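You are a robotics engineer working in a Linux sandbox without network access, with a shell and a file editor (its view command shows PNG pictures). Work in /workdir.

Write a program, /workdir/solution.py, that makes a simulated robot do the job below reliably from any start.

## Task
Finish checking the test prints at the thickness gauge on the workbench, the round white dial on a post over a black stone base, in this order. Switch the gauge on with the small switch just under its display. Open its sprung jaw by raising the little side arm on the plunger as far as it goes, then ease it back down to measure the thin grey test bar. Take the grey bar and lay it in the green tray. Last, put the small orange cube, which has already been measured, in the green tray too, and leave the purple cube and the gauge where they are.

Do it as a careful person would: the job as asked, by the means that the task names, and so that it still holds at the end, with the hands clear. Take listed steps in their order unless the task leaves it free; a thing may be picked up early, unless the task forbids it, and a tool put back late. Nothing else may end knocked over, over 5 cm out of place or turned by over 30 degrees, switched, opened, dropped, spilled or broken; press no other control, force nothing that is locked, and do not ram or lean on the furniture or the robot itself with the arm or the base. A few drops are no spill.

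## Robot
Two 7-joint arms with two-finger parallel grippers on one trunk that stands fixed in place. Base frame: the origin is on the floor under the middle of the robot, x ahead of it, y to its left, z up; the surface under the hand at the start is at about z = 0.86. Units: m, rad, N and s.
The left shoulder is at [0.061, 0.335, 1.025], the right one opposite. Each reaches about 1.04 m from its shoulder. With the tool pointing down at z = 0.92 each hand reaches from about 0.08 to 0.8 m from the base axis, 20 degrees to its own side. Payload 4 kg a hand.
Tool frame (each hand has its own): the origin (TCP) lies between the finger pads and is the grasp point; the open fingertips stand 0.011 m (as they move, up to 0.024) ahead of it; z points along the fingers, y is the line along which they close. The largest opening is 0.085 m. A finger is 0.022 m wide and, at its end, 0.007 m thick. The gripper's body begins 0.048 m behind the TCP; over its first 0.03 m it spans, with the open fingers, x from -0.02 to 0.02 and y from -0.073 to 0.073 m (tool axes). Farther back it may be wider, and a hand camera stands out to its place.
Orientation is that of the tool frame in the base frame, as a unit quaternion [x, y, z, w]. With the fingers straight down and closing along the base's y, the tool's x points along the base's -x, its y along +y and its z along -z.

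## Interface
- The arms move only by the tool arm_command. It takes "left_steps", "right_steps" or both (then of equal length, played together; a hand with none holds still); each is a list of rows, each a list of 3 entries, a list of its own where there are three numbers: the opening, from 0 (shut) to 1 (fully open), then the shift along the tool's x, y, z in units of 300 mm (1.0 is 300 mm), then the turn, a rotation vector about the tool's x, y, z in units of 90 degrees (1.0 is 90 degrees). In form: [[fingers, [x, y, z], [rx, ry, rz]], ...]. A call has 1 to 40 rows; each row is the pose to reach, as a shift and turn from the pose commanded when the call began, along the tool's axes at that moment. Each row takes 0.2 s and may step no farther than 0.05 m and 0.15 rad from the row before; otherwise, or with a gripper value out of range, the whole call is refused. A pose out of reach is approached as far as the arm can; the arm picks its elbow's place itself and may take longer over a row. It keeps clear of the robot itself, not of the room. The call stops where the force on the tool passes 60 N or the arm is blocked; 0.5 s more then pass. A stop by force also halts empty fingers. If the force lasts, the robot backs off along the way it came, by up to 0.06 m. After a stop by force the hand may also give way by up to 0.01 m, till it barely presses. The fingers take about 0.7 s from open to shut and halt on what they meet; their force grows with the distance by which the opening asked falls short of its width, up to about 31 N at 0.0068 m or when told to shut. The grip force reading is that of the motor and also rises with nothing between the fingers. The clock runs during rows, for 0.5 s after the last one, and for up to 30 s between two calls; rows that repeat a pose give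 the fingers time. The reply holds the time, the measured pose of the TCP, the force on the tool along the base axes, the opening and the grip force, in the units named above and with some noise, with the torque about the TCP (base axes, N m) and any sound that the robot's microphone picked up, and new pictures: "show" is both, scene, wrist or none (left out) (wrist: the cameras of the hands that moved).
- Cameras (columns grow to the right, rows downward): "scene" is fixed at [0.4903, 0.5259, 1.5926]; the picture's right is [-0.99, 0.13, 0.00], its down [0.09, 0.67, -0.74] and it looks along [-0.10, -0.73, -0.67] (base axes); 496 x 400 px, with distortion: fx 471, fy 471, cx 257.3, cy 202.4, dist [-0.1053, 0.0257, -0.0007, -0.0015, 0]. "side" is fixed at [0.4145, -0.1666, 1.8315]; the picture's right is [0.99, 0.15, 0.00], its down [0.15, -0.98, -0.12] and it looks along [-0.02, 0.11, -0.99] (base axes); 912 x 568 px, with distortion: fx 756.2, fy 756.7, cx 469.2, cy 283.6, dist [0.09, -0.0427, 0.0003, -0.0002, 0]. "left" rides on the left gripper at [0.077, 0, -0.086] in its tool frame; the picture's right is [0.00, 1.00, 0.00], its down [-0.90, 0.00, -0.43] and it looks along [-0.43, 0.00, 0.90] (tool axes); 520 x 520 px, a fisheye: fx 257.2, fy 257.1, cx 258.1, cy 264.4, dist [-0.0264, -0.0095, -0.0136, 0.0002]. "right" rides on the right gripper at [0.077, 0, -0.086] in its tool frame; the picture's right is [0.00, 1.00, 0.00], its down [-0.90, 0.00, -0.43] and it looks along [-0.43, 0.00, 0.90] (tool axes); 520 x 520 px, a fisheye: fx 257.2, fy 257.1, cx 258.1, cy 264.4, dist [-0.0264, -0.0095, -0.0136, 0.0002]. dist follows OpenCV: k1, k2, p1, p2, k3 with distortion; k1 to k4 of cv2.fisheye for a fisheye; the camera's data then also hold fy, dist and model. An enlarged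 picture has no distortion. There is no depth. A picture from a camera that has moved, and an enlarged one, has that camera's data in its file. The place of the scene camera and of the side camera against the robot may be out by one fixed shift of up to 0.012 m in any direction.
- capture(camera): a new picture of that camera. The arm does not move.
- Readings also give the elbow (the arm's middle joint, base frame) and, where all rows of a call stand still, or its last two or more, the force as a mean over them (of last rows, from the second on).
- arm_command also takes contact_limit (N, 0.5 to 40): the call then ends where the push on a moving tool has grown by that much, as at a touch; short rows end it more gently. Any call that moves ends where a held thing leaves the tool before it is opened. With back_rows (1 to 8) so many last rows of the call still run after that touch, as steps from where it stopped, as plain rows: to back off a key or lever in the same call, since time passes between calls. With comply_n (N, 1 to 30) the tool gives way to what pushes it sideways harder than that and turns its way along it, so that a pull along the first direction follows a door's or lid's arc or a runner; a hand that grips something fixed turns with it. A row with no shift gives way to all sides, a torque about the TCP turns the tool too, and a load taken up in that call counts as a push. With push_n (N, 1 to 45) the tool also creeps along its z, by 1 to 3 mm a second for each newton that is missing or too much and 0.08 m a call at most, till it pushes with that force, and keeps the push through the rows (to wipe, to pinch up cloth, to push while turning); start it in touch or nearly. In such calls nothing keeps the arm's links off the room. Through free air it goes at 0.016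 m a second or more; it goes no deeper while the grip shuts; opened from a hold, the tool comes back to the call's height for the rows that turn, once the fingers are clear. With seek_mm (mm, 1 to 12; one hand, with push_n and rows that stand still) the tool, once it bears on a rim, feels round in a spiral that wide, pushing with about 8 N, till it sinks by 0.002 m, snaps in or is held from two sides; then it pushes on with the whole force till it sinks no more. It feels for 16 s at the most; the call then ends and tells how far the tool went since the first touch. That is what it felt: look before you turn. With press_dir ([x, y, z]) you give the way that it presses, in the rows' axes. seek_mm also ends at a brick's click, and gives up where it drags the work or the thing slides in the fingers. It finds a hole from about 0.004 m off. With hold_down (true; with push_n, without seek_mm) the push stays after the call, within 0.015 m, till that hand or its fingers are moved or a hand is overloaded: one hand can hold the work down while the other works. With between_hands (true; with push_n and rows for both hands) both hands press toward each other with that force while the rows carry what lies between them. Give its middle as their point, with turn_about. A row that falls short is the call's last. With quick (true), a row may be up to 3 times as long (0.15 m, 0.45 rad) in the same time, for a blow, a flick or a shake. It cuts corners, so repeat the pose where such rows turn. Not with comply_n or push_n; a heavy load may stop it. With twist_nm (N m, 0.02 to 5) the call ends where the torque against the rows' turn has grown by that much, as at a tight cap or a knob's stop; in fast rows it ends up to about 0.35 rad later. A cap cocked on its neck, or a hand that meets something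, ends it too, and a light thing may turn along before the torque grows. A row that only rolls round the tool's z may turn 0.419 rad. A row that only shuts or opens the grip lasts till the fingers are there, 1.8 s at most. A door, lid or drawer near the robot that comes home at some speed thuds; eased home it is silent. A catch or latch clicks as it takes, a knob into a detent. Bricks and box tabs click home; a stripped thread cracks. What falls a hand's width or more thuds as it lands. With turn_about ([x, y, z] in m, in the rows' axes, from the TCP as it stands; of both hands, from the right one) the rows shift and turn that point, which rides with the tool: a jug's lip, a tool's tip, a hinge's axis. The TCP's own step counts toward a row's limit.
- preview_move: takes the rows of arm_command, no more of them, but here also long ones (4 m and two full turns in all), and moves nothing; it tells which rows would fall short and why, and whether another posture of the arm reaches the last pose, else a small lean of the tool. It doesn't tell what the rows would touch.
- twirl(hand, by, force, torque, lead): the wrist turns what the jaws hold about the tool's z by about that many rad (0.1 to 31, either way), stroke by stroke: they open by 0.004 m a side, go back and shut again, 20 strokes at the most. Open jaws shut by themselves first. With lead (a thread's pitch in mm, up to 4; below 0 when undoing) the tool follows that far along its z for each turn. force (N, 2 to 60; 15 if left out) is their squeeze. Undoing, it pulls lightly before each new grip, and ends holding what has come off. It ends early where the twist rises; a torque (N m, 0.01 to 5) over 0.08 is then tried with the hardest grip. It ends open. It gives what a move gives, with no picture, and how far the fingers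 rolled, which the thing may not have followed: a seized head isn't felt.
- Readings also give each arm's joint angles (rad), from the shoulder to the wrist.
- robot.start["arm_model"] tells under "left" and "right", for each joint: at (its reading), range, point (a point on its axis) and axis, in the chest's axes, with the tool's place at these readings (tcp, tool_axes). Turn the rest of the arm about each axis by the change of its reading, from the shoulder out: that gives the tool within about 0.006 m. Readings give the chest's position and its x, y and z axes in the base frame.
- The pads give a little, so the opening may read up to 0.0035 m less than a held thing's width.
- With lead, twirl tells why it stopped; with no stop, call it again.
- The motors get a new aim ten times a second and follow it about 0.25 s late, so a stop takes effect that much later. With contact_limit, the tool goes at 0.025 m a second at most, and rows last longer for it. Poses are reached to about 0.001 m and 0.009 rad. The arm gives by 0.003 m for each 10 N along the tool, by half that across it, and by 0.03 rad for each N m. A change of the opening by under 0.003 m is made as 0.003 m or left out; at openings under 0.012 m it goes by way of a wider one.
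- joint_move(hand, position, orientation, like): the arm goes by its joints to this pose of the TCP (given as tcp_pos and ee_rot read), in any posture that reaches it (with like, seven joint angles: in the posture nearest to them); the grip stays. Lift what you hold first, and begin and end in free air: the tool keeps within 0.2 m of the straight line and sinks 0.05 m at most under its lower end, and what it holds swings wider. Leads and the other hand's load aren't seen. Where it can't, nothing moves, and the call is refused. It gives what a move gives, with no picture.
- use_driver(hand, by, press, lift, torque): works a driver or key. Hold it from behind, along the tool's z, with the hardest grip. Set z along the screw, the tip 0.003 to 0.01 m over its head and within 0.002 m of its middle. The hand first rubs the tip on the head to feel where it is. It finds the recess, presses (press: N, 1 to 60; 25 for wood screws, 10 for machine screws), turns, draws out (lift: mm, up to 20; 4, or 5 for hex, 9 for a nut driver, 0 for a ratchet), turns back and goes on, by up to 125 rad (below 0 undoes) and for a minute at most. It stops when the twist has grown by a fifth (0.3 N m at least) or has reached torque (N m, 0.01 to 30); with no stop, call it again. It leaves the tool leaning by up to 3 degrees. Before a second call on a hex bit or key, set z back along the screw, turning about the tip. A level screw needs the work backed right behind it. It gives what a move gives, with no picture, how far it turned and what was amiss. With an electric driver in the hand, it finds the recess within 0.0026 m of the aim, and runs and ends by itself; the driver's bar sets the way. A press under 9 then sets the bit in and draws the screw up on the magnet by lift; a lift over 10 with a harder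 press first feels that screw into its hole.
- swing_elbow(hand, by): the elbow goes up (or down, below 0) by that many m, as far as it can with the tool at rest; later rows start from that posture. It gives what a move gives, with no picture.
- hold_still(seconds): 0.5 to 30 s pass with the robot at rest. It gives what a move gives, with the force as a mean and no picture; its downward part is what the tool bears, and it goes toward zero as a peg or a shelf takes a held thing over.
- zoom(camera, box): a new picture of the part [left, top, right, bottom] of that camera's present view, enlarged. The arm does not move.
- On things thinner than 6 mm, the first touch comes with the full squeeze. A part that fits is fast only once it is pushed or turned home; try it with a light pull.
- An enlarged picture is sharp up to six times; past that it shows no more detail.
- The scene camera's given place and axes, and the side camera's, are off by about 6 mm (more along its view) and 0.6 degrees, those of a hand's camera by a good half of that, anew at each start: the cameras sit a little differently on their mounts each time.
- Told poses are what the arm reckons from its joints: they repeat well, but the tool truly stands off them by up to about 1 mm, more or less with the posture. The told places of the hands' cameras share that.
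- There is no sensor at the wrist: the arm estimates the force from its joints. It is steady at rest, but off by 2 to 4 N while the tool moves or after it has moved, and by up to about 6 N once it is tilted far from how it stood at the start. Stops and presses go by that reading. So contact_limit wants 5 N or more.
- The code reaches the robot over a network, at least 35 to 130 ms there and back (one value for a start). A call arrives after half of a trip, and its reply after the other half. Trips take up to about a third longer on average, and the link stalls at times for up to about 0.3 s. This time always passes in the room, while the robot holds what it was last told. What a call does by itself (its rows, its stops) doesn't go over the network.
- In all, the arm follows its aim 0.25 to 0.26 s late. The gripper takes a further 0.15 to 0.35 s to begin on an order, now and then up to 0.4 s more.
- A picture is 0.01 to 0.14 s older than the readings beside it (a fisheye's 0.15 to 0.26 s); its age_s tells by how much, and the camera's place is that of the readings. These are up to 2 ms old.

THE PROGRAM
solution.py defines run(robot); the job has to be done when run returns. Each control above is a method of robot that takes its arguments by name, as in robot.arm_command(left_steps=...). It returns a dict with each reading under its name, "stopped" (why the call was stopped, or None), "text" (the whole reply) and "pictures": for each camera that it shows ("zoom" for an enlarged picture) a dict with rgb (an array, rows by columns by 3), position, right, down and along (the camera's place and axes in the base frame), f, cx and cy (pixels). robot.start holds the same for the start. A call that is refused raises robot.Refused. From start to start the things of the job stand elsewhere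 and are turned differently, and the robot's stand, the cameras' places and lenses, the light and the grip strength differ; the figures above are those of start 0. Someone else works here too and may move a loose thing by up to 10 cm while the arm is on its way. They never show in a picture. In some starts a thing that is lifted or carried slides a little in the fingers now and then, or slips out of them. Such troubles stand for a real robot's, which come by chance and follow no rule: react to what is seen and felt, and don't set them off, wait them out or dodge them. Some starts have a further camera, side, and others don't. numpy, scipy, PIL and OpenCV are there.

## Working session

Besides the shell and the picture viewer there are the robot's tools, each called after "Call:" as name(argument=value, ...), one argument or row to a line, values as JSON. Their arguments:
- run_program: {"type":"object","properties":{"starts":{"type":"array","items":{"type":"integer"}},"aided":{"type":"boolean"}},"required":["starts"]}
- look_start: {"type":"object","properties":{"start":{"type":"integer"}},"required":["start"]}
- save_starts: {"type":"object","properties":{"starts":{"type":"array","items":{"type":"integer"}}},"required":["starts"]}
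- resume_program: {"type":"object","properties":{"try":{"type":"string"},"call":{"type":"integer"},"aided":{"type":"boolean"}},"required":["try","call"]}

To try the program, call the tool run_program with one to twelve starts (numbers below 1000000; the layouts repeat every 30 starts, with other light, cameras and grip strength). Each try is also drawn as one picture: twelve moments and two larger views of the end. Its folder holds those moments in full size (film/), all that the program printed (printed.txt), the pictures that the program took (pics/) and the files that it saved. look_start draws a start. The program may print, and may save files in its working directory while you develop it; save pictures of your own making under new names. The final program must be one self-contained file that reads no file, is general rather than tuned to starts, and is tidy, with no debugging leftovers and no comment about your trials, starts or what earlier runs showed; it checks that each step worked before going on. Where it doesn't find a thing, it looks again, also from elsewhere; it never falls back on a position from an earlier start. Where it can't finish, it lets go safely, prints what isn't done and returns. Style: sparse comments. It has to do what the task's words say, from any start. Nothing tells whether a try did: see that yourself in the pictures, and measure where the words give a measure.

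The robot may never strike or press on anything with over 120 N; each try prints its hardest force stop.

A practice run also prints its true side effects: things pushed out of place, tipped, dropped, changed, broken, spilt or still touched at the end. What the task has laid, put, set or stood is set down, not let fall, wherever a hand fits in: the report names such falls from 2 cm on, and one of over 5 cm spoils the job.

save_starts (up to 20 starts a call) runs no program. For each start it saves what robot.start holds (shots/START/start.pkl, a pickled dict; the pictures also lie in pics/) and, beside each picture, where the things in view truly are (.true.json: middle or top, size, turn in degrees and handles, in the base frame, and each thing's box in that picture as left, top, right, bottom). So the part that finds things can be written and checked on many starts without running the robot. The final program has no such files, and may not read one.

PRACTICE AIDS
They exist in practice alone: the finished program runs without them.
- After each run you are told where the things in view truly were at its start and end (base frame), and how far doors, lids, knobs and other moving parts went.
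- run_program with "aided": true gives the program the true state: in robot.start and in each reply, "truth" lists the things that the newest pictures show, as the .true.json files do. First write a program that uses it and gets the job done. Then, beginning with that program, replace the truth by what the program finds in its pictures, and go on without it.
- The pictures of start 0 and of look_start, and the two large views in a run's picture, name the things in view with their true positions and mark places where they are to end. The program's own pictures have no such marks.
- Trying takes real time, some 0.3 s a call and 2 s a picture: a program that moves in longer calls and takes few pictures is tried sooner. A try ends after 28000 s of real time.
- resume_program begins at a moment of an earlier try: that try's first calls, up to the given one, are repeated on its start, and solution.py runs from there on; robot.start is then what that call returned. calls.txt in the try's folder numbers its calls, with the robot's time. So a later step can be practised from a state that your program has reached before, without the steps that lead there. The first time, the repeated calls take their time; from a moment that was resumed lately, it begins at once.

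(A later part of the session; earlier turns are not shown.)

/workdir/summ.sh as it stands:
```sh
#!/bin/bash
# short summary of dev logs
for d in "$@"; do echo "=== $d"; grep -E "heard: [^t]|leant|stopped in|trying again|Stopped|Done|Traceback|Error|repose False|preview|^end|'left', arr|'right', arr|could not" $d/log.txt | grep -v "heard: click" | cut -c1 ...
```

Call:
run_program(
  starts=[50,51,53,56,57,59,41,55],
  aided=true,
)

```text
start 50: the program ran to its end; ended at 198 s after 125 calls; force stops 0; side effects: none; picture: runs/015_start50/film.png
truly, at the start (base frame, m): thickness gauge power switch middle [0.688, -0.07, 1.026], turned to -24.0 degrees (shut -24.0, open 24.0); thickness gauge lifter middle [0.715, -0.091, 0.96], slid to 0.0115 (shut 0.0, open 0.05); printed test bar middle [0.691, -0.075, 0.901], turned 180.0 degrees; done tray top [0.322, 0.16, 0.863], turned -121.0 degrees; test cube middle [0.447, -0.237, 0.872], turned 128.0 degrees; spool roller middle [0.516, -0.2, 0.869], turned -94.0 degrees; spool roller middle [0.519, -0.275, 0.869], turned -96.0 degrees; arbor press ram middle [0.72, -0.3, 1.123], slid to -0.0 (shut 0.0, open 0.07); test cube middle [0.54, -0.107, 0.872], turned -90.0 degrees; done tray middle [0.322, 0.16, 0.885], turned -121.0 degrees; spool roller middle [0.53, -0.35, 0.869], turned -85.0 degrees; drone battery middle [0.538, 0.093, 0.873], turned -90.0 degrees; drone battery middle [0.536, 0.158, 0.873], turned -88.0 degrees; drone battery middle [0.524, 0.223, 0.873], turned -82.0 degrees; arbor press lever middle [0.769, -0.375, 1.259], turned to -0.0 degrees (shut 0.0, open 95.0); thickness gauge middle [0.74, -0.07, 0.98], turned -90.0 degrees
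truly, at the end (base frame, m): thickness gauge power switch middle [0.688, -0.07, 1.036], turned to 24.0 degrees (shut -24.0, open 24.0); thickness gauge lifter middle [0.715, -0.091, 0.949], slid to -0.0 (shut 0.0, open 0.05); printed test bar middle [0.341, 0.184, 0.869], turned -121.0 degrees; done tray top [0.322, 0.16, 0.863], turned -121.0 degrees; test cube middle [0.286, 0.131, 0.875], turned -151.0 degrees; done tray middle [0.322, 0.16, 0.885], turned -121.0 degrees; spool roller middle [0.516, -0.2, 0.869], turned -94.0 degrees; drone battery middle [0.524, 0.223, 0.873], turned -82.0 degrees; drone battery middle [0.536, 0.158, 0.873], turned -88.0 degrees; arbor press ram middle [0.72, -0.3, 1.123], slid to -0.0 (shut 0.0, open 0.07); spool roller middle [0.519, -0.275, 0.869], turned -96.0 degrees; test cube middle [0.54, -0.107, 0.872], turned -90.0 degrees; drone battery middle [0.538, 0.093, 0.873], turned -90.0 degrees; spool roller middle [0.53, -0.35, 0.869], turned -85.0 degrees
truly, parts that move: thickness gauge power switch turns from -24 (shut) to 24 (open) degrees: -24 at the start, -24 to 24 on the way, 24 at the end; thickness gauge lifter slides from 0 (shut) to 50 (open) mm: 11.5 at the start, -0 to 50 on the way, -0 at the end; arbor press ram slides from 0 (shut) to 70 (open) mm: -0 at the start, -0 to -0 on the way, -0 at the end; arbor press lever turns from 0 (shut) to 95 (open) degrees: -0 at the start, -0 to -0 on the way, -0 at the end; drone battery charger power switch turns from -24 (shut) to 24 (open) degrees: -24 at the start, -24 to -24 on the way, -24 at the end; wire drawer slides from 0 (shut) to 340 (open) mm: 0 at the start, 0 to 0 on the way, 0 at the end

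start 51: the program ran to its end; ended at 232 s after 145 calls; force stops 0; side effects: none; picture: runs/015_start51/film.png
truly, at the start (base frame, m): thickness gauge power switch middle [0.688, -0.07, 1.026], turned to -24.0 degrees (shut -24.0, open 24.0); thickness gauge lifter middle [0.715, -0.091, 0.96], slid to 0.0115 (shut 0.0, open 0.05); printed test bar middle [0.691, -0.075, 0.901], turned 180.0 degrees; done tray top [0.361, 0.193, 0.863], turned -88.0 degrees; test cube middle [0.487, -0.13, 0.872], turned -109.0 degrees; done tray middle [0.361, 0.193, 0.885], turned -88.0 degrees; spool roller middle [0.516, -0.2, 0.869], turned -94.0 degrees; drone battery middle [0.524, 0.217, 0.873], turned -82.0 degrees; drone battery middle [0.536, 0.152, 0.873], turned -88.0 degrees; test cube middle [0.54, -0.113, 0.872], turned -90.0 degrees; drone battery middle [0.538, 0.087, 0.873], turned -90.0 degrees; spool roller middle [0.52, -0.275, 0.869], turned -96.0 degrees; spool roller middle [0.53, -0.35, 0.869], turned -85.0 degrees; arbor press ram middle [0.72, -0.3, 1.123], slid to -0.0 (shut 0.0, open 0.07); drone battery charger power switch middle [0.653, 0.102, 0.883], turned to -24.0 degrees (shut -24.0, open 24.0); finished sensor board middle [0.547, 0.4, 0.864], turned -85.0 degrees
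truly, at the end (base frame, m): thickness gauge power switch middle [0.688, -0.07, 1.036], turned to 24.0 degrees (shut -24.0, open 24.0); thickness gauge lifter middle [0.715, -0.091, 0.949], slid to -0.0 (shut 0.0, open 0.05); printed test bar middle [0.361, 0.22, 0.869], turned -88.0 degrees; done tray top [0.361, 0.193, 0.863], turned -88.0 degrees; test cube middle [0.363, 0.132, 0.875], turned -118.0 degrees; done tray middle [0.361, 0.193, 0.885], turned -88.0 degrees; drone battery middle [0.524, 0.217, 0.873], turned -82.0 degrees; spool roller middle [0.516, -0.2, 0.869], turned -94.0 degrees; drone battery middle [0.536, 0.152, 0.873], turned -88.0 degrees; arbor press ram middle [0.72, -0.3, 1.123], slid to -0.0 (shut 0.0, open 0.07); test cube middle [0.54, -0.113, 0.872], turned -90.0 degrees; spool roller middle [0.52, -0.275, 0.869], turned -96.0 degrees; drone battery middle [0.538, 0.087, 0.873], turned -90.0 degrees; spool roller middle [0.53, -0.35, 0.869], turned -85.0 degrees
truly, parts that move: thickness gauge power switch turns from -24 (shut) to 24 (open) degrees: -24 at the start, -24 to 24 on the way, 24 at the end; thickness gauge lifter slides from 0 (shut) to 50 (open) mm: 11.5 at the start, -0 to 50 on the way, -0 at the end; arbor press ram slides from 0 (shut) to 70 (open) mm: -0 at the start, -0 to -0 on the way, -0 at the end; drone battery charger power switch turns from -24 (shut) to 24 (open) degrees: -24 at the start, -24 to -24 on the way, -24 at the end; arbor press lever turns from 0 (shut) to 95 (open) degrees: -0 at the start, -0 to -0 on the way, -0 at the end

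start 53: the program ran to its end; ended at 15 s after 8 calls; force stops 0; side effects: none; picture: runs/015_start53/film.png
truly, at the start (base frame, m): thickness gauge power switch middle [0.688, -0.12, 1.026], turned to -24.0 degrees (shut -24.0, open 24.0); thickness gauge lifter middle [0.715, -0.141, 0.96], slid to 0.0115 (shut 0.0, open 0.05); printed test bar middle [0.691, -0.125, 0.901], turned 180.0 degrees; done tray top [0.307, -0.069, 0.863], turned -103.0 degrees; test cube middle [0.458, -0.188, 0.872], turned -59.0 degrees; drone battery middle [0.611, 0.08, 0.873], turned -90.0 degrees; drone battery middle [0.61, 0.145, 0.873], turned -88.0 degrees; drone battery middle [0.598, 0.21, 0.873], turned -82.0 degrees; drone battery charger power switch middle [0.653, 0.052, 0.883], turned to -24.0 degrees (shut -24.0, open 24.0); done tray middle [0.307, -0.069, 0.885], turned -103.0 degrees; finished sensor board middle [0.547, 0.35, 0.864], turned -85.0 degrees; arbor press ram middle [0.72, -0.35, 1.123], slid to -0.0 (shut 0.0, open 0.07); drone battery charger middle [0.74, 0.13, 0.889], turned -90.0 degrees; spool roller middle [0.516, -0.25, 0.869], turned -94.0 degrees; test cube middle [0.614, -0.12, 0.872], turned -90.0 degrees; spool roller middle [0.52, -0.325, 0.869], turned -96.0 degrees
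truly, at the end (base frame, m): thickness gauge power switch middle [0.688, -0.12, 1.026], turned to -24.0 degrees (shut -24.0, open 24.0); thickness gauge lifter middle [0.715, -0.141, 0.96], slid to 0.0115 (shut 0.0, open 0.05); printed test bar middle [0.691, -0.125, 0.901], turned 180.0 degrees; done tray top [0.307, -0.069, 0.863], turned -103.0 degrees; test cube middle [0.458, -0.188, 0.872], turned -59.0 degrees; done tray middle [0.307, -0.069, 0.885], turned -103.0 degrees; spool roller middle [0.516, -0.25, 0.869], turned -94.0 degrees; arbor press ram middle [0.72, -0.35, 1.123], slid to -0.0 (shut 0.0, open 0.07); spool roller middle [0.52, -0.325, 0.869], turned -96.0 degrees; test cube middle [0.614, -0.12, 0.872], turned -90.0 degrees; spool roller middle [0.53, -0.4, 0.869], turned -85.0 degrees
truly, parts that move: thickness gauge power switch turns from -24 (shut) to 24 (open) degrees: -24 at the start, -24 to -24 on the way, -24 at the end; thickness gauge lifter slides from 0 (shut) to 50 (open) mm: 11.5 at the start, 11.5 to 11.5 on the way, 11.5 at the end; drone battery charger power switch turns from -24 (shut) to 24 (open) degrees: -24 at the start, -24 to -24 on the way, -24 at the end; arbor press ram slides from 0 (shut) to 70 (open) mm: -0 at the start, -0 to -0 on the way, -0 at the end; board test jig lever turns from 0 (shut) to 95 (open) degrees: -0 at the start, -0 to -0 on the way, -0 at the end; board test jig pin plate slides from 0 (shut) to 70 (open) mm: -0 at the start, -0 to -0 on the way, -0 at the end

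start 56: the program ran to its end; ended at 215 s after 126 calls; force stops 0; side effects: none; picture: runs/015_start56/film.png
truly, at the start (base frame, m): thickness gauge power switch middle [0.688, -0.02, 1.026], turned to -24.0 degrees (shut -24.0, open 24.0); thickness gauge lifter middle [0.715, -0.041, 0.96], slid to 0.0115 (shut 0.0, open 0.05); printed test bar middle [0.691, -0.025, 0.901], turned 180.0 degrees; done tray top [0.315, 0.026, 0.863], turned 92.0 degrees; test cube middle [0.577, 0.208, 0.872], turned 78.0 degrees; drone battery middle [0.491, 0.18, 0.873], turned -90.0 degrees; drone battery middle [0.49, 0.245, 0.873], turned -88.0 degrees; drone battery middle [0.478, 0.31, 0.873], turned -82.0 degrees; done tray middle [0.315, 0.026, 0.885], turned 92.0 degrees; test cube middle [0.494, -0.02, 0.872], turned -90.0 degrees; spool roller middle [0.516, -0.15, 0.869], turned -94.0 degrees; drone battery charger power switch middle [0.653, 0.152, 0.883], turned to -24.0 degrees (shut -24.0, open 24.0); spool roller middle [0.519, -0.225, 0.869], turned -96.0 degrees; finished sensor board middle [0.547, 0.45, 0.864], turned -85.0 degrees; spool roller middle [0.53, -0.3, 0.869], turned -85.0 degrees; arbor press ram middle [0.72, -0.25, 1.123], slid to -0.0 (shut 0.0, open 0.07)
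truly, at the end (base frame, m): thickness gauge power switch middle [0.688, -0.02, 1.036], turned to 24.0 degrees (shut -24.0, open 24.0); thickness gauge lifter middle [0.715, -0.041, 0.949], slid to -0.0 (shut 0.0, open 0.05); printed test bar middle [0.327, -0.004, 0.869], turned 167.0 degrees; done tray top [0.315, 0.026, 0.863], turned 92.0 degrees; test cube middle [0.311, 0.055, 0.875], turned 47.0 degrees; drone battery middle [0.491, 0.18, 0.873], turned -90.0 degrees; drone battery middle [0.49, 0.245, 0.873], turned -88.0 degrees; arbor press ram middle [0.72, -0.25, 1.123], slid to -0.0 (shut 0.0, open 0.07); done tray middle [0.315, 0.026, 0.885], turned 92.0 degrees; spool roller middle [0.516, -0.15, 0.869], turned -94.0 degrees; spool roller middle [0.519, -0.225, 0.869], turned -96.0 degrees; drone battery middle [0.478, 0.31, 0.873], turned -82.0 degrees; test cube middle [0.494, -0.02, 0.872], turned -90.0 degrees; spool roller middle [0.53, -0.3, 0.869], turned -85.0 degrees; arbor press lever middle [0.769, -0.325, 1.259], turned to -0.0 degrees (shut 0.0, open 95.0); drone battery charger power switch middle [0.653, 0.152, 0.883], turned to -24.0 degrees (shut -24.0, open 24.0)
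truly, parts that move: thickness gauge power switch turns from -24 (shut) to 24 (open) degrees: -24 at the start, -24 to 24 on the way, 24 at the end; thickness gauge lifter slides from 0 (shut) to 50 (open) mm: 11.5 at the start, -0 to 50 on the way, -0 at the end; drone battery charger power switch turns from -24 (shut) to 24 (open) degrees: -24 at the start, -24 to -24 on the way, -24 at the end; arbor press ram slides from 0 (shut) to 70 (open) mm: -0 at the start, -0 to -0 on the way, -0 at the end; wire drawer slides from 0 (shut) to 340 (open) mm: 0 at the start, 0 to 0 on the way, 0 at the end; arbor press lever turns from 0 (shut) to 95 (open) degrees: -0 at the start, -0 to -0 on the way, -0 at the end; servos drawer slides from 0 (shut) to 340 (open) mm: 0 at the start, 0 to 0 on the way, 0 at the end; board test jig pin plate slides from 0 (shut) to 70 (open) mm: -0 at the start, -0 to -0 on the way, -0 at the end

start 57: the program ran to its end; ended at 206 s after 127 calls; force stops 0; side effects: none; picture: runs/015_start57/film.png
truly, at the start (base frame, m): thickness gauge power switch middle [0.738, -0.02, 1.026], turned to -24.0 degrees (shut -24.0, open 24.0); thickness gauge lifter middle [0.765, -0.041, 0.96], slid to 0.0115 (shut 0.0, open 0.05); printed test bar middle [0.741, -0.025, 0.901], turned 180.0 degrees; done tray top [0.392, 0.236, 0.863], turned -87.0 degrees; test cube middle [0.637, 0.027, 0.872], turned -127.0 degrees; spool roller middle [0.566, -0.15, 0.869], turned -94.0 degrees; test cube middle [0.59, -0.09, 0.872], turned -90.0 degrees; spool roller middle [0.569, -0.225, 0.869], turned -96.0 degrees; done tray middle [0.392, 0.236, 0.885], turned -87.0 degrees; spool roller middle [0.58, -0.3, 0.869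], turned -85.0 degrees; arbor press ram middle [0.77, -0.25, 1.123], slid to -0.0 (shut 0.0, open 0.07); drone battery middle [0.588, 0.11, 0.873], turned -90.0 degrees; drone battery middle [0.586, 0.175, 0.873], turned -88.0 degrees; drone battery middle [0.574, 0.24, 0.873], turned -82.0 degrees; thickness gauge middle [0.79, -0.02, 0.98], turned -90.0 degrees; drone battery charger power switch middle [0.703, 0.152, 0.883], turned to -24.0 degrees (shut -24.0, open 24.0)
truly, at the end (base frame, m): thickness gauge power switch middle [0.738, -0.02, 1.036], turned to 24.0 degrees (shut -24.0, open 24.0); thickness gauge lifter middle [0.765, -0.041, 0.949], slid to -0.0 (shut 0.0, open 0.05); printed test bar middle [0.392, 0.258, 0.869], turned -87.0 degrees; done tray top [0.392, 0.236, 0.863], turned -87.0 degrees; test cube middle [0.378, 0.172, 0.875], turned -118.0 degrees; done tray middle [0.392, 0.236, 0.885], turned -87.0 degrees; spool roller middle [0.566, -0.15, 0.869], turned -94.0 degrees; spool roller middle [0.569, -0.225, 0.869], turned -96.0 degrees; drone battery middle [0.574, 0.24, 0.873], turned -82.0 degrees; drone battery middle [0.586, 0.175, 0.873], turned -88.0 degrees; drone battery middle [0.588, 0.11, 0.873], turned -90.0 degrees; test cube middle [0.59, -0.09, 0.872], turned -90.0 degrees; arbor press ram middle [0.77, -0.25, 1.123], slid to -0.0 (shut 0.0, open 0.07); spool roller middle [0.58, -0.3, 0.869], turned -85.0 degrees
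truly, parts that move: thickness gauge power switch turns from -24 (shut) to 24 (open) degrees: -24 at the start, -24 to 24 on the way, 24 at the end; thickness gauge lifter slides from 0 (shut) to 50 (open) mm: 11.5 at the start, -0 to 50 on the way, -0 at the end; arbor press ram slides from 0 (shut) to 70 (open) mm: -0 at the start, -0 to -0 on the way, -0 at the end; drone battery charger power switch turns from -24 (shut) to 24 (open) degrees: -24 at the start, -24 to -24 on the way, -24 at the end; arbor press lever turns from 0 (shut) to 95 (open) degrees: -0 at the start, -0 to -0 on the way, -0 at the end

start 59: the program ran to its end; ended at 233 s after 143 calls; force stops 0; side effects: none; picture: runs/015_start59/film.png
truly, at the start (base frame, m): thickness gauge power switch middle [0.738, -0.02, 1.026], turned to -24.0 degrees (shut -24.0, open 24.0); thickness gauge lifter middle [0.765, -0.041, 0.96], slid to 0.0115 (shut 0.0, open 0.05); printed test bar middle [0.741, -0.025, 0.901], turned 180.0 degrees; done tray top [0.353, 0.037, 0.863], turned -4.0 degrees; test cube middle [0.496, -0.127, 0.872], turned -10.0 degrees; done tray middle [0.353, 0.037, 0.885], turned -4.0 degrees; spool roller middle [0.57, -0.225, 0.869], turned -96.0 degrees; spool roller middle [0.566, -0.15, 0.869], turned -94.0 degrees; spool roller middle [0.58, -0.3, 0.869], turned -85.0 degrees; drone battery middle [0.66, 0.18, 0.873], turned -90.0 degrees; drone battery middle [0.658, 0.245, 0.873], turned -88.0 degrees; drone battery middle [0.646, 0.31, 0.873], turned -82.0 degrees; drone battery charger power switch middle [0.703, 0.152, 0.883], turned to -24.0 degrees (shut -24.0, open 24.0); arbor press ram middle [0.77, -0.25, 1.123], slid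 to -0.0 (shut 0.0, open 0.07); test cube middle [0.662, -0.02, 0.872], turned -90.0 degrees; wire drawer middle [0.418, -0.13, 0.739], slid to 0.0 (shut 0.0, open 0.34)
truly, at the end (base frame, m): thickness gauge power switch middle [0.738, -0.02, 1.036], turned to 24.0 degrees (shut -24.0, open 24.0); thickness gauge lifter middle [0.765, -0.041, 0.949], slid to -0.0 (shut 0.0, open 0.05); printed test bar middle [0.377, 0.034, 0.869], turned 175.0 degrees; done tray top [0.353, 0.037, 0.863], turned -4.0 degrees; test cube middle [0.29, 0.039, 0.875], turned 26.0 degrees; done tray middle [0.353, 0.037, 0.885], turned -4.0 degrees; spool roller middle [0.566, -0.15, 0.869], turned -94.0 degrees; spool roller middle [0.57, -0.225, 0.869], turned -96.0 degrees; arbor press ram middle [0.77, -0.25, 1.123], slid to -0.0 (shut 0.0, open 0.07); spool roller middle [0.58, -0.3, 0.869], turned -85.0 degrees
truly, parts that move: thickness gauge power switch turns from -24 (shut) to 24 (open) degrees: -24 at the start, -24 to 24 on the way, 24 at the end; thickness gauge lifter slides from 0 (shut) to 50 (open) mm: 11.5 at the start, -0 to 50 on the way, -0 at the end; drone battery charger power switch turns from -24 (shut) to 24 (open) degrees: -24 at the start, -24 to -24 on the way, -24 at the end; arbor press ram slides from 0 (shut) to 70 (open) mm: -0 at the start, -0 to -0 on the way, -0 at the end; wire drawer slides from 0 (shut) to 340 (open) mm: 0 at the start, 0 to 0 on the way, 0 at the end; arbor press lever turns from 0 (shut) to 95 (open) degrees: -0 at the start, -0 to -0 on the way, -0 at the end; servos drawer slides from 0 (shut) to 340 (open) mm: 0 at the start, 0 to 0 on the way, 0 at the end; hot ends drawer slides from 0 (shut) to 340 (open) mm: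 0 at the start, 0 to 0 on the way, 0 at the end

start 41: the program ran to its end; ended at 222 s after 132 calls; force stops 0; side effects: none; picture: runs/015_start41/film.png
truly, at the start (base frame, m): thickness gauge power switch middle [0.688, -0.07, 1.026], turned to -24.0 degrees (shut -24.0, open 24.0); thickness gauge lifter middle [0.715, -0.091, 0.96], slid to 0.0115 (shut 0.0, open 0.05); printed test bar middle [0.691, -0.075, 0.901], turned 180.0 degrees; done tray top [0.276, 0.264, 0.863], turned 81.0 degrees; test cube middle [0.54, -0.068, 0.872], turned -9.0 degrees; spool roller middle [0.516, -0.2, 0.869], turned -94.0 degrees; spool roller middle [0.519, -0.275, 0.869], turned -96.0 degrees; arbor press ram middle [0.72, -0.3, 1.123], slid to -0.0 (shut 0.0, open 0.07); spool roller middle [0.53, -0.35, 0.869], turned -85.0 degrees; done tray middle [0.276, 0.264, 0.885], turned 81.0 degrees; test cube middle [0.54, -0.009, 0.872], turned -90.0 degrees; drone battery middle [0.538, 0.191, 0.873], turned -90.0 degrees; arbor press lever middle [0.769, -0.375, 1.259], turned to -0.0 degrees (shut 0.0, open 95.0); drone battery middle [0.536, 0.256, 0.873], turned -88.0 degrees; drone battery middle [0.524, 0.321, 0.873], turned -82.0 degrees; thickness gauge middle [0.74, -0.07, 0.98], turned -90.0 degrees
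truly, at the end (base frame, m): thickness gauge power switch middle [0.688, -0.07, 1.036], turned to 24.0 degrees (shut -24.0, open 24.0); thickness gauge lifter middle [0.715, -0.091, 0.949], slid to -0.0 (shut 0.0, open 0.05); printed test bar middle [0.279, 0.292, 0.869], turned -99.0 degrees; done tray top [0.276, 0.264, 0.863], turned 81.0 degrees; test cube middle [0.284, 0.203, 0.875], turned -9.0 degrees; done tray middle [0.276, 0.264, 0.885], turned 81.0 degrees; spool roller middle [0.516, -0.2, 0.869], turned -94.0 degrees; drone battery middle [0.538, 0.191, 0.873], turned -90.0 degrees; arbor press ram middle [0.72, -0.3, 1.123], slid to -0.0 (shut 0.0, open 0.07); drone battery middle [0.536, 0.256, 0.873], turned -88.0 degrees; spool roller middle [0.519, -0.275, 0.869], turned -96.0 degrees; drone battery middle [0.524, 0.321, 0.873], turned -82.0 degrees; spool roller middle [0.53, -0.35, 0.869], turned -85.0 degrees; test cube middle [0.54, -0.009, 0.872], turned -90.0 degrees
truly, parts that move: thickness gauge power switch turns from -24 (shut) to 24 (open) degrees: -24 at the start, -24 to 24 on the way, 24 at the end; thickness gauge lifter slides from 0 (shut) to 50 (open) mm: 11.5 at the start, -0 to 50 on the way, -0 at the end; arbor press ram slides from 0 (shut) to 70 (open) mm: -0 at the start, -0 to -0 on the way, -0 at the end; arbor press lever turns from 0 (shut) to 95 (open) degrees: -0 at the start, -0 to -0 on the way, -0 at the end; drone battery charger power switch turns from -24 (shut) to 24 (open) degrees: -24 at the start, -24 to -24 on the way, -24 at the end

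start 55: the program ran to its end; ended at 259 s after 158 calls; force stops 0; side effects: none; picture: runs/015_start55/film.png
truly, at the start (base frame, m): thickness gauge power switch middle [0.688, -0.02, 1.026], turned to -24.0 degrees (shut -24.0, open 24.0); thickness gauge lifter middle [0.715, -0.041, 0.96], slid to 0.0115 (shut 0.0, open 0.05); printed test bar middle [0.691, -0.025, 0.901], turned 180.0 degrees; done tray top [0.301, 0.105, 0.863], turned 37.0 degrees; test cube middle [0.586, -0.17, 0.872], turned 50.0 degrees; spool roller middle [0.516, -0.15, 0.869], turned -94.0 degrees; spool roller middle [0.519, -0.225, 0.869], turned -96.0 degrees; test cube middle [0.54, -0.096, 0.872], turned -90.0 degrees; spool roller middle [0.53, -0.3, 0.869], turned -85.0 degrees; arbor press ram middle [0.72, -0.25, 1.123], slid to -0.0 (shut 0.0, open 0.07); drone battery middle [0.524, 0.234, 0.873], turned -82.0 degrees; drone battery middle [0.536, 0.169, 0.873], turned -88.0 degrees; done tray middle [0.301, 0.105, 0.885], turned 37.0 degrees; drone battery middle [0.538, 0.104, 0.873], turned -90.0 degrees; drone battery charger power switch middle [0.653, 0.152, 0.883], turned to -24.0 degrees (shut -24.0, open 24.0); thickness gauge middle [0.74, -0.02, 0.98], turned -90.0 degrees
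truly, at the end (base frame, m): thickness gauge power switch middle [0.688, -0.02, 1.036], turned to 24.0 degrees (shut -24.0, open 24.0); thickness gauge lifter middle [0.715, -0.041, 0.949], slid to -0.0 (shut 0.0, open 0.05); printed test bar middle [0.268, 0.088, 0.869], turned 171.0 degrees; done tray top [0.301, 0.105, 0.863], turned 37.0 degrees; test cube middle [0.332, 0.132, 0.875], turned 96.0 degrees; done tray middle [0.301, 0.105, 0.885], turned 37.0 degrees; arbor press ram middle [0.72, -0.25, 1.123], slid to -0.0 (shut 0.0, open 0.07); spool roller middle [0.516, -0.15, 0.869], turned -94.0 degrees; drone battery middle [0.524, 0.234, 0.873], turned -82.0 degrees; spool roller middle [0.519, -0.225, 0.869], turned -96.0 degrees; drone battery middle [0.536, 0.169, 0.873], turned -88.0 degrees; drone battery middle [0.538, 0.104, 0.873], turned -90.0 degrees; test cube middle [0.54, -0.096, 0.872], turned -90.0 degrees; spool roller middle [0.53, -0.3, 0.869], turned -85.0 degrees; arbor press lever middle [0.769, -0.325, 1.259], turned to -0.0 degrees (shut 0.0, open 95.0); drone battery charger power switch middle [0.653, 0.152, 0.883], turned to -24.0 degrees (shut -24.0, open 24.0)
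truly, parts that move: thickness gauge power switch turns from -24 (shut) to 24 (open) degrees: -24 at the start, -24 to 24 on the way, 24 at the end; thickness gauge lifter slides from 0 (shut) to 50 (open) mm: 11.5 at the start, -0 to 50 on the way, -0 at the end; arbor press ram slides from 0 (shut) to 70 (open) mm: -0 at the start, -0 to -0 on the way, -0 at the end; drone battery charger power switch turns from -24 (shut) to 24 (open) degrees: -24 at the start, -24 to -24 on the way, -24 at the end; arbor press lever turns from 0 (shut) to 95 (open) degrees: -0 at the start, -0 to -0 on the way, -0 at the end
```

```bash
cd /workdir && ./summ.sh runs/015_*; cat runs/015_start53/log.txt; grep -A8 "green tray" runs/015_start41/log.txt | grep "fit green"
```

```text
=== runs/015_start41
   -> ('left', array([ 0.,  0., 29.,  0.]), array([-0.0389,  0.    ,  0.0214]), np.float64(0.0144)) cpu 1.0
   -> ('left', array([81.,  0.,  0.,  0.]), array([-0.    ,  0.    ,  0.0124]), np.float64(0.0162)) cpu 1.1
Done: the gauge is on, the bar is measured, and bar and cube lie in the tray.
end 132 219.7
=== runs/015_start50
   -> ('left', array([-0.,  0., 29.,  0.]), array([-0.0479,  0.    ,  0.0214]), np.float64(0.0184)) cpu 0.9
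   -> ('right', array([-53.,  -0.,   0.,   0.]), array([-0.    ,  0.    ,  0.0124]), np.float64(0.0079)) cpu 1.3
Done: the gauge is on, the bar is measured, and bar and cube lie in the tray.
end 125 195.7
=== runs/015_start51
   -> ('left', array([-0.,  0., 29.,  0.]), array([-0.0479,  0.    ,  0.0214]), np.float64(0.0178)) cpu 1.1
   -> ('left', array([-20.,  -3.,  21.,   0.]), array([-0.0054,  0.    ,  0.0142]), np.float64(0.0062)) cpu 2.3
orange cube: the orange cube is no longer there; trying again
   -> ('left', array([67.,  0.,  0.,  0.]), array([-0.    ,  0.    ,  0.0124]), np.float64(0.0162)) cpu 1.0
Done: the gauge is on, the bar is measured, and bar and cube lie in the tray.
end 145 230.2
=== runs/015_start53
Stopped, because the right hand did not get through (out of reach). Not done: get the arms ready; switch the gauge on; raise the plunger and ease it back down; lay the grey bar in the tray; 
end 8 14.7
=== runs/015_start55
   -> ('left', array([ 0.,  0., 29.,  0.]), array([-0.0389,  0.    ,  0.0214]), np.float64(0.0123)) cpu 0.9
   [83] arm_command stopped in row 5 (left hand): the held thing left the tool; the commanded pose is now the  []
grey bar: it slipped out of the fingers; trying again
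   -> ('left', array([36.,  0.,  0.,  0.]), array([-0.   ,  0.   ,  0.019]), np.float64(0.0191)) cpu 0.9
   -> ('right', array([-40.,   0.,   0.,   0.]), array([-0.    ,  0.    ,  0.0124]), np.float64(0.0111)) cpu 0.7
Done: the gauge is on, the bar is measured, and bar and cube lie in the tray.
end 158 257.1
=== runs/015_start56
   -> ('left', array([-0.,  0., 29.,  0.]), array([-0.0389,  0.    ,  0.0214]), np.float64(0.0131)) cpu 0.8
   -> ('left', array([77.,  0.,  0.,  0.]), array([-0.    ,  0.    ,  0.0124]), np.float64(0.0153)) cpu 0.6
Done: the gauge is on, the bar is measured, and bar and cube lie in the tray.
end 126 212.6
=== runs/015_start57
   -> ('left', array([ 0.,  0., 29.,  0.]), array([-0.0479,  0.    ,  0.0214]), np.float64(0.0173)) cpu 1.0
   -> ('left', array([53.,  0.,  0.,  0.]), array([-0.    ,  0.    ,  0.0124]), np.float64(0.0162)) cpu 1.3
Done: the gauge is on, the bar is measured, and bar and cube lie in the tray.
end 127 203.9
=== runs/015_start59
   -> ('left', array([ 0.,  0., 29.,  0.]), array([-0.0389,  0.    ,  0.0214]), np.float64(0.0109)) cpu 0.8
   -> ('right', array([-9., -0.,  0.,  0.]), array([-0.    ,  0.    ,  0.0124]), np.float64(0.0162)) cpu 0.9
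orange cube: the orange cube is no longer there; trying again
   -> ('right', array([-11.,  -0.,   0.,   0.]), array([-0.    ,  0.    ,  0.0124]), np.float64(0.0162)) cpu 1.0
Done: the gauge is on, the bar is measured, and bar and cube lie in the tray.
end 143 230.6
  [5] fit finger pads q 0.57 [ 0.4 -0.1 -1.3]
   [7] short right [ -1.6 -15.3   9.6] 0.1 [ 0.6 -0.2  1.3]
Stopped, because the right hand did not get through (out of reach). Not done: get the arms ready; switch the gauge on; raise the plunger and ease it back down; lay the grey bar in the tray; put the orange cube in the tray; check that both lie in the tray.
[7] t=12 let_go
end 8 14.7
  [86] fit green tray q 1.00 err [0.9 1.9 0. ] [-0.8  0.   0. ]
  [120] fit green tray q 0.99 err [0.4 4.  0. ] [-0.2  0.   0. ]
```

```bash
cd /workdir && for s in 51 59; do sed -n '/put_cube/,$p' runs/015_start$s/log.txt | grep -v "green tray\|t=[0-9]* " | head -18 | cut -c1-150; echo; done; grep -h "fit finger" runs/01[45]_*/log.txt | awk '{print $6}' | tr '\n' ' '; echo; grep -h "fit thickness" runs/01[45]_*/log.txt | awk '{print $6}' | sort | tr '\n' ' '; echo; grep -h "^   -> ([01]\.[0-9]*, " runs/01[45]_*/log.txt | awk '{print $2 $3}' | sort | tr '\n' ' '
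```

```text
  [92] search orange cube [0.88, 0.47, 0.4, 0.38, 0.35] err [-0.   0.6  0.5] [1.4 0.  0. ]
  [100] search orange cube [0.98, 0.46, 0.42, 0.38, 0.33] err [ 1.5 -0.4 -5. ] [-0.7  1.8  1.1]
  [100] fit orange cube q 0.96 err [ 2.5 -0.6 -9.4] [-0.9  2.4  3.5]
  [100] fit orange cube q 0.94 err [ 2.5 -0.6 -9. ] [0.1 0.  0. ]
    face [0. 0. 1.] [0.98, 0.93]
   -> [] cpu 0.3
   -> ('left', array([-20.,  -3.,  21.,   0.]), array([-0.0054,  0.    ,  0.0142]), np.float64(0.0062)) cpu 2.3
   [104] moved orange [0.487, -0.13, 0.872] -109.0 -> [0.5, -0.08, 0.872] -113.0 tilt 0 
   [105] moved orange [0.5, -0.08, 0.872] -113.0 -> [0.501, -0.075, 0.872] -113.0 tilt 0 
  [106] fit orange cube q 0.19 err [ -5.1 -50.7  -9.6] [5.1 2.4 3.5]
orange cube: the orange cube is no longer there; trying again
   [107] moved orange [0.502, -0.073, 0.872] -113.0 -> [0.509, -0.044, 0.872] -113.0 tilt 0 
  [111] search orange cube [0.95, 0.55, 0.53, 0.47, 0.44] err [-1.7 -0.7  3.8] [ 3.4 -0.8  3.1]
  [119] search orange cube [0.99, 0.37] err [ 1.4  1.  -2.8] [0.7 1.8 4. ]
  [119] fit orange cube q 0.99 err [ 0.7  0.9 -1.4] [-0.4  0.1 -0.8]
  [119] fit orange cube q 1.00 err [ 1.1  0.9 -2.7] [-0.4  0.   0. ]
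    face [0. 0. 1.] [0.9, 0.9]
   -> [] cpu 0.2

  [92] search orange cube [0.93, 0.46, 0.41, 0.41, 0.4] err [-3.2 -0.9  0.5] [-2.3  0.   0. ]
  [100] search orange cube [1.0, 0.59, 0.55, 0.5, 0.46] err [-0.8  1.   0.3] [ 2.6 -0.8  1.1]
  [100] fit orange cube q 1.00 err [-0.6  0.8 -1. ] [ 2.  -0.3  0.2]
  [100] fit orange cube q 1.00 err [-0.8  0.9 -0.2] [0.9 0.  0. ]
    face [0. 0. 1.] [1.0, 0.97]
   -> [] cpu 0.4
   -> ('right', array([-9., -0.,  0.,  0.]), array([-0.    ,  0.    ,  0.0124]), np.float64(0.0162)) cpu 0.9
   [103] moved orange [0.496, -0.127, 0.872] -10.0 -> [0.495, -0.134, 0.873] -10.0 tilt 0 
   [104] moved orange [0.495, -0.134, 0.873] -10.0 -> [0.487, -0.172, 0.872] -9.0 tilt 0 
   [105] moved orange [0.487, -0.172, 0.872] -9.0 -> [0.485, -0.185, 0.873] -9.0 tilt 0 
  [105] fit orange cube q 0.00 err [10.  63.4 -1.9] [0.9 0.  0. ]
orange cube: the orange cube is no longer there; trying again
   [106] moved orange [0.485, -0.185, 0.873] -9.0 -> [0.481, -0.207, 0.872] -12.0 tilt 0 
  [110] search orange cube [0.93, 0.56, 0.53, 0.52, 0.46] err [-3.7 -0.   2.7] [ 6.7  6.4 11. ]
  [118] search orange cube [0.99, 0.46, 0.42, 0.41, 0.31] err [-1.2  1.2  0.2] [2.8 0.3 0.1]
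  [118] fit orange cube q 0.99 err [-1.   1.1 -0.8] [ 0.6  0.6 -0.3]
  [118] fit orange cube q 0.99 err [-1.   1.1 -0.8] [0.6 0.  0. ]
    face [0. 0. 1.] [1.0, 0.97]

0.57 0.52 0.50 0.55 0.56 0.56 0.53 0.56 0.56 0.55 0.57 0.53 0.59 0.53 0.51 0.54 0.50 0.49 0.54 0.54 0.55 0.53 0.51 0.55 0.57 0.59 0.60 0.60 0.51 0.58 0.57 0.61 0.55 
0.29 0.53 0.57 0.57 0.59 0.60 0.61 0.61 0.61 0.62 0.62 0.62 0.62 0.62 0.63 0.63 0.63 0.63 0.64 0.64 0.64 0.64 0.64 0.64 0.65 0.65 0.65 0.65 0.65 0.65 0.65 0.66 0.66 0.66 0.66 0.66 0.66 0.66 0.66 0.67 0.67 0.67 0.67 0.67 0.67 0.67 0.67 0.67 0.67 0.68 0.68 0.68 0.69 0.69 0.69 0.70 0.71 0.71 0.71 0.71 0.72 
(0.02,None) (0.03,None) (0.03,None) (0.05,None) (0.05,None) (0.06,None) (0.06,None) (0.06,None) (0.06,None) (0.07,None) (0.07,None) (0.07,None) (0.07,None) (0.08,None) (0.08,None) (0.65,0.2) (0.66,0.96) (0.69,0.42) (0.69,0.95) (0.73,0.43) (0.76,0.98) (0.77,0.35) (0.79,0.22) (0.81,0.27) (0.81,0.93) (0.81,0.95) (0.81,0.99) (0.82,0.97) (0.83,0.35) (0.85,0.25) (0.85,0.99) (0.91,0.35) (0.91,0.94) (0.91,0.98) (0.92,0.92) (0.94,0.15) (0.94,0.25) (0.94,0.33) (0.94,0.95) (0.94,0.96) (0.97,0.15) (0.97,0.23) (0.97,0.27) (1.01,0.96) (1.02,0.99) 
```

```bash
cd /workdir && grep -l "gauge q 0.29" runs/01[45]_*/log.txt | while read f; do echo $f; head -14 $f; done; grep -h "search thickness" runs/01[45]_*/log.txt | cut -c1-120; grep -h -A1 "search grey bar" runs/01[45]_*/log.txt | grep "search" | awk '{print $5,$6}' | tr '\n' ' '; echo; grep -h "fit grey bar\|fit orange" runs/01[45]_*/log.txt | grep "q 0.[6-9]\|q 1" | sed 's/.*err \[//; s/\].*//' | awk '{print $3}' | sort -n | tr '\n' ' '
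```

```text
runs/015_start59/log.txt
  [5] fit finger pads q 0.61 [ 1.  -3.   3.1]
  [9] fit finger pads q 0.55 [ 3.5  0.1 -3.8]
   [12] repose True
   [13] repose True
[13] t=29 switch_on
[13] t=29 face_gauge
  [15] search thickness gauge [0.35, 0.33, 0.2, 0.17, 0.16] err [ 76.1 415.7   0. ] [-18.6   0.    0. ]
  [16] fit thickness gauge q 0.29 err [ 87.5 428.5  -4.1] [-10.6   0.    0. ]
  [17] fit thickness gauge q 0.59 err [-7.9  1.3  3.6] [-0.2  0.   0. ]
  [21] fit thickness gauge q 0.65 err [-1.   2.2 -0.2] [0.2 0.  0. ]
   -> (0.02, None) cpu 1.2
   [26] moved thickness gauge power switch [0.738, -0.02, 1.026] None -> [0.738, -0.02, 1.036] None tilt None 24.0
   [26] arm_command  ['heard: click']
[27] t=48 face_gauge
  [15] search thickness gauge [0.45, 0.33, 0.32, 0.25, 0.14] err [ 2.6 -2.3  0. ] [-1.2  0.   0. ]
  [15] search thickness gauge [0.52, 0.31, 0.28, 0.17, 0.15] err [ 5.1 -1.4  0. ] [-0.8  0.   0. ]
  [15] search thickness gauge [0.49, 0.31, 0.3, 0.17, 0.16] err [5.4 2.3 0. ] [-0.2  0.   0. ]
  [15] search thickness gauge [0.6, 0.32, 0.21, 0.18, 0.18] err [-0.7  0.5  0. ] [-0.4  0.   0. ]
  [15] search thickness gauge [0.32, 0.31, 0.3, 0.22, 0.21] err [-3.1 -0.1  0. ] [0. 0. 0.]
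  [15] search thickness gauge [0.42, 0.21, 0.21, 0.18, 0.15] err [-1.7  0.1  0. ] [-0.6  0.   0. ]
  [15] search thickness gauge [0.49, 0.37, 0.19, 0.18, 0.18] err [2.  0.8 0. ] [-0.6  0.   0. ]
  [15] search thickness gauge [0.54, 0.32, 0.31, 0.13, 0.13] err [1.7 2.3 0. ] [0. 0. 0.]
  [21] search thickness gauge [0.53, 0.3, 0.3, 0.23, 0.13] err [ 4.4 -2.8  0. ] [-0.4  0.   0. ]
  [15] search thickness gauge [0.48, 0.31, 0.3, 0.25, 0.14] err [-0.7 -3.2  0. ] [-0.9  0.   0. ]
  [15] search thickness gauge [0.44, 0.31, 0.31, 0.17, 0.15] err [-0.4  0.3  0. ] [-0.8  0.   0. ]
  [15] search thickness gauge [0.38, 0.33, 0.25, 0.16, 0.15] err [ 1.6 -2.6  0. ] [-0.4  0.   0. ]
  [15] search thickness gauge [0.44, 0.24, 0.17, 0.16, 0.15] err [ 1.4 -1.6  0. ] [-0.9  0.   0. ]
  [15] search thickness gauge [0.42, 0.36, 0.23, 0.2, 0.18] err [1.6 0.2 0. ] [0.4 0.  0. ]
  [15] search thickness gauge [0.35, 0.33, 0.2, 0.17, 0.16] err [ 76.1 415.7   0. ] [-18.6   0.    0. ]
[0.88, 0.66, [0.96, 0.58, [0.77, 0.48, [0.86, 0.56, [0.74, 0.43, [0.76, 0.44, [0.78] err [0.77, 0.61, [0.94, 0.52, [0.71, 0.52, [0.93, 0.55] [0.72, 0.47, [0.71, 0.46, [0.7, 0.64] [0.91, 0.69, [0.96, 0.57, [0.82, 0.54, [0.86, 0.57, [0.86] err [0.92, 0.85, [0.94, 0.51, [0.74, 0.46, [0.73, 0.41, [0.88] err [0.87, 0.86, [0.96, 0.57, [0.84, 0.53, [0.85, 0.62, [0.83] err [0.86, 0.66, [0.91, 0.57, [0.93, 0.57, [0.92, 0.58, [0.89] err [0.89, 0.69, [0.96, 0.57, [0.93, 0.59, [0.93, 0.57, [0.86, 0.63] [0.93, 0.77, [0.91, 0.56, [0.87, 0.59, [0.88, 0.51, [0.89] err [0.91, 0.73, [0.96, 0.58, [0.77, 0.55, [0.83, 0.56, [0.72] err [0.86, 0.76, [0.95, 0.59, [0.83, 0.54, [0.84, 0.5, [0.88, 0.84] [0.93, 0.65, [0.93, 0.54, [0.8, 0.52, [0.79, 0.53, [0.83, 0.79] [0.87, 0.53, [0.94, 0.55, [0.79, 0.46, [0.87, 0.5, [0.8, 0.45, [0.78, 0.41, [0.91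] err [0.94, 0.77, [0.96, 0.55, [0.77, 0.47, [0.77, 0.48, [0.82] err [0.85, 0.59, [0.94, 0.6, [0.76, 0.58, [0.71, 0.54, [0.71] err [0.95, 0.55, [0.95, 0.56, [0.85, 0.48, [0.87, 0.45, [0.92] err 
-9.4 -9. -5.7 -5.1 -5. -5. -4.8 -4.6 -4.6 -4.5 -4.4 -4.4 -4.3 -4.3 -3.5 -3.4 -3.4 -3.3 -3.3 -3.3 -3.1 -3.1 -3. -3. -3. -2.9 -2.9 -2.9 -2.8 -2.7 -2.7 -2.7 -2.6 -2.6 -2.5 -2.5 -2.5 -2.4 -2.4 -2.4 -2.2 -2.2 -2.2 -2.2 -2.2 -2. -1.9 -1.9 -1.9 -1.8 -1.7 -1.7 -1.7 -1.7 -1.7 -1.6 -1.6 -1.6 -1.5 -1.5 -1.5 -1.5 -1.4 -1.4 -1.4 -1.4 -1.3 -1.3 -1.3 -1.2 -1.2 -1.2 -1.2 -1.1 -1.1 -1.1 -1. -1. -1. -1. -0.9 -0.9 -0.9 -0.9 -0.9 -0.8 -0.8 -0.8 -0.8 -0.8 -0.8 -0.7 -0.7 -0.7 -0.6 -0.6 -0.6 -0.5 -0.4 -0.3 -0.2 -0.2 -0.2 -0.1 -0.1 -0.1 0.1 0.1 0.2 0.4 0.4 0.4 0.6 0.8 0.9 1. 1. 1.2 1.2 1.5 1.6 1.6 
```

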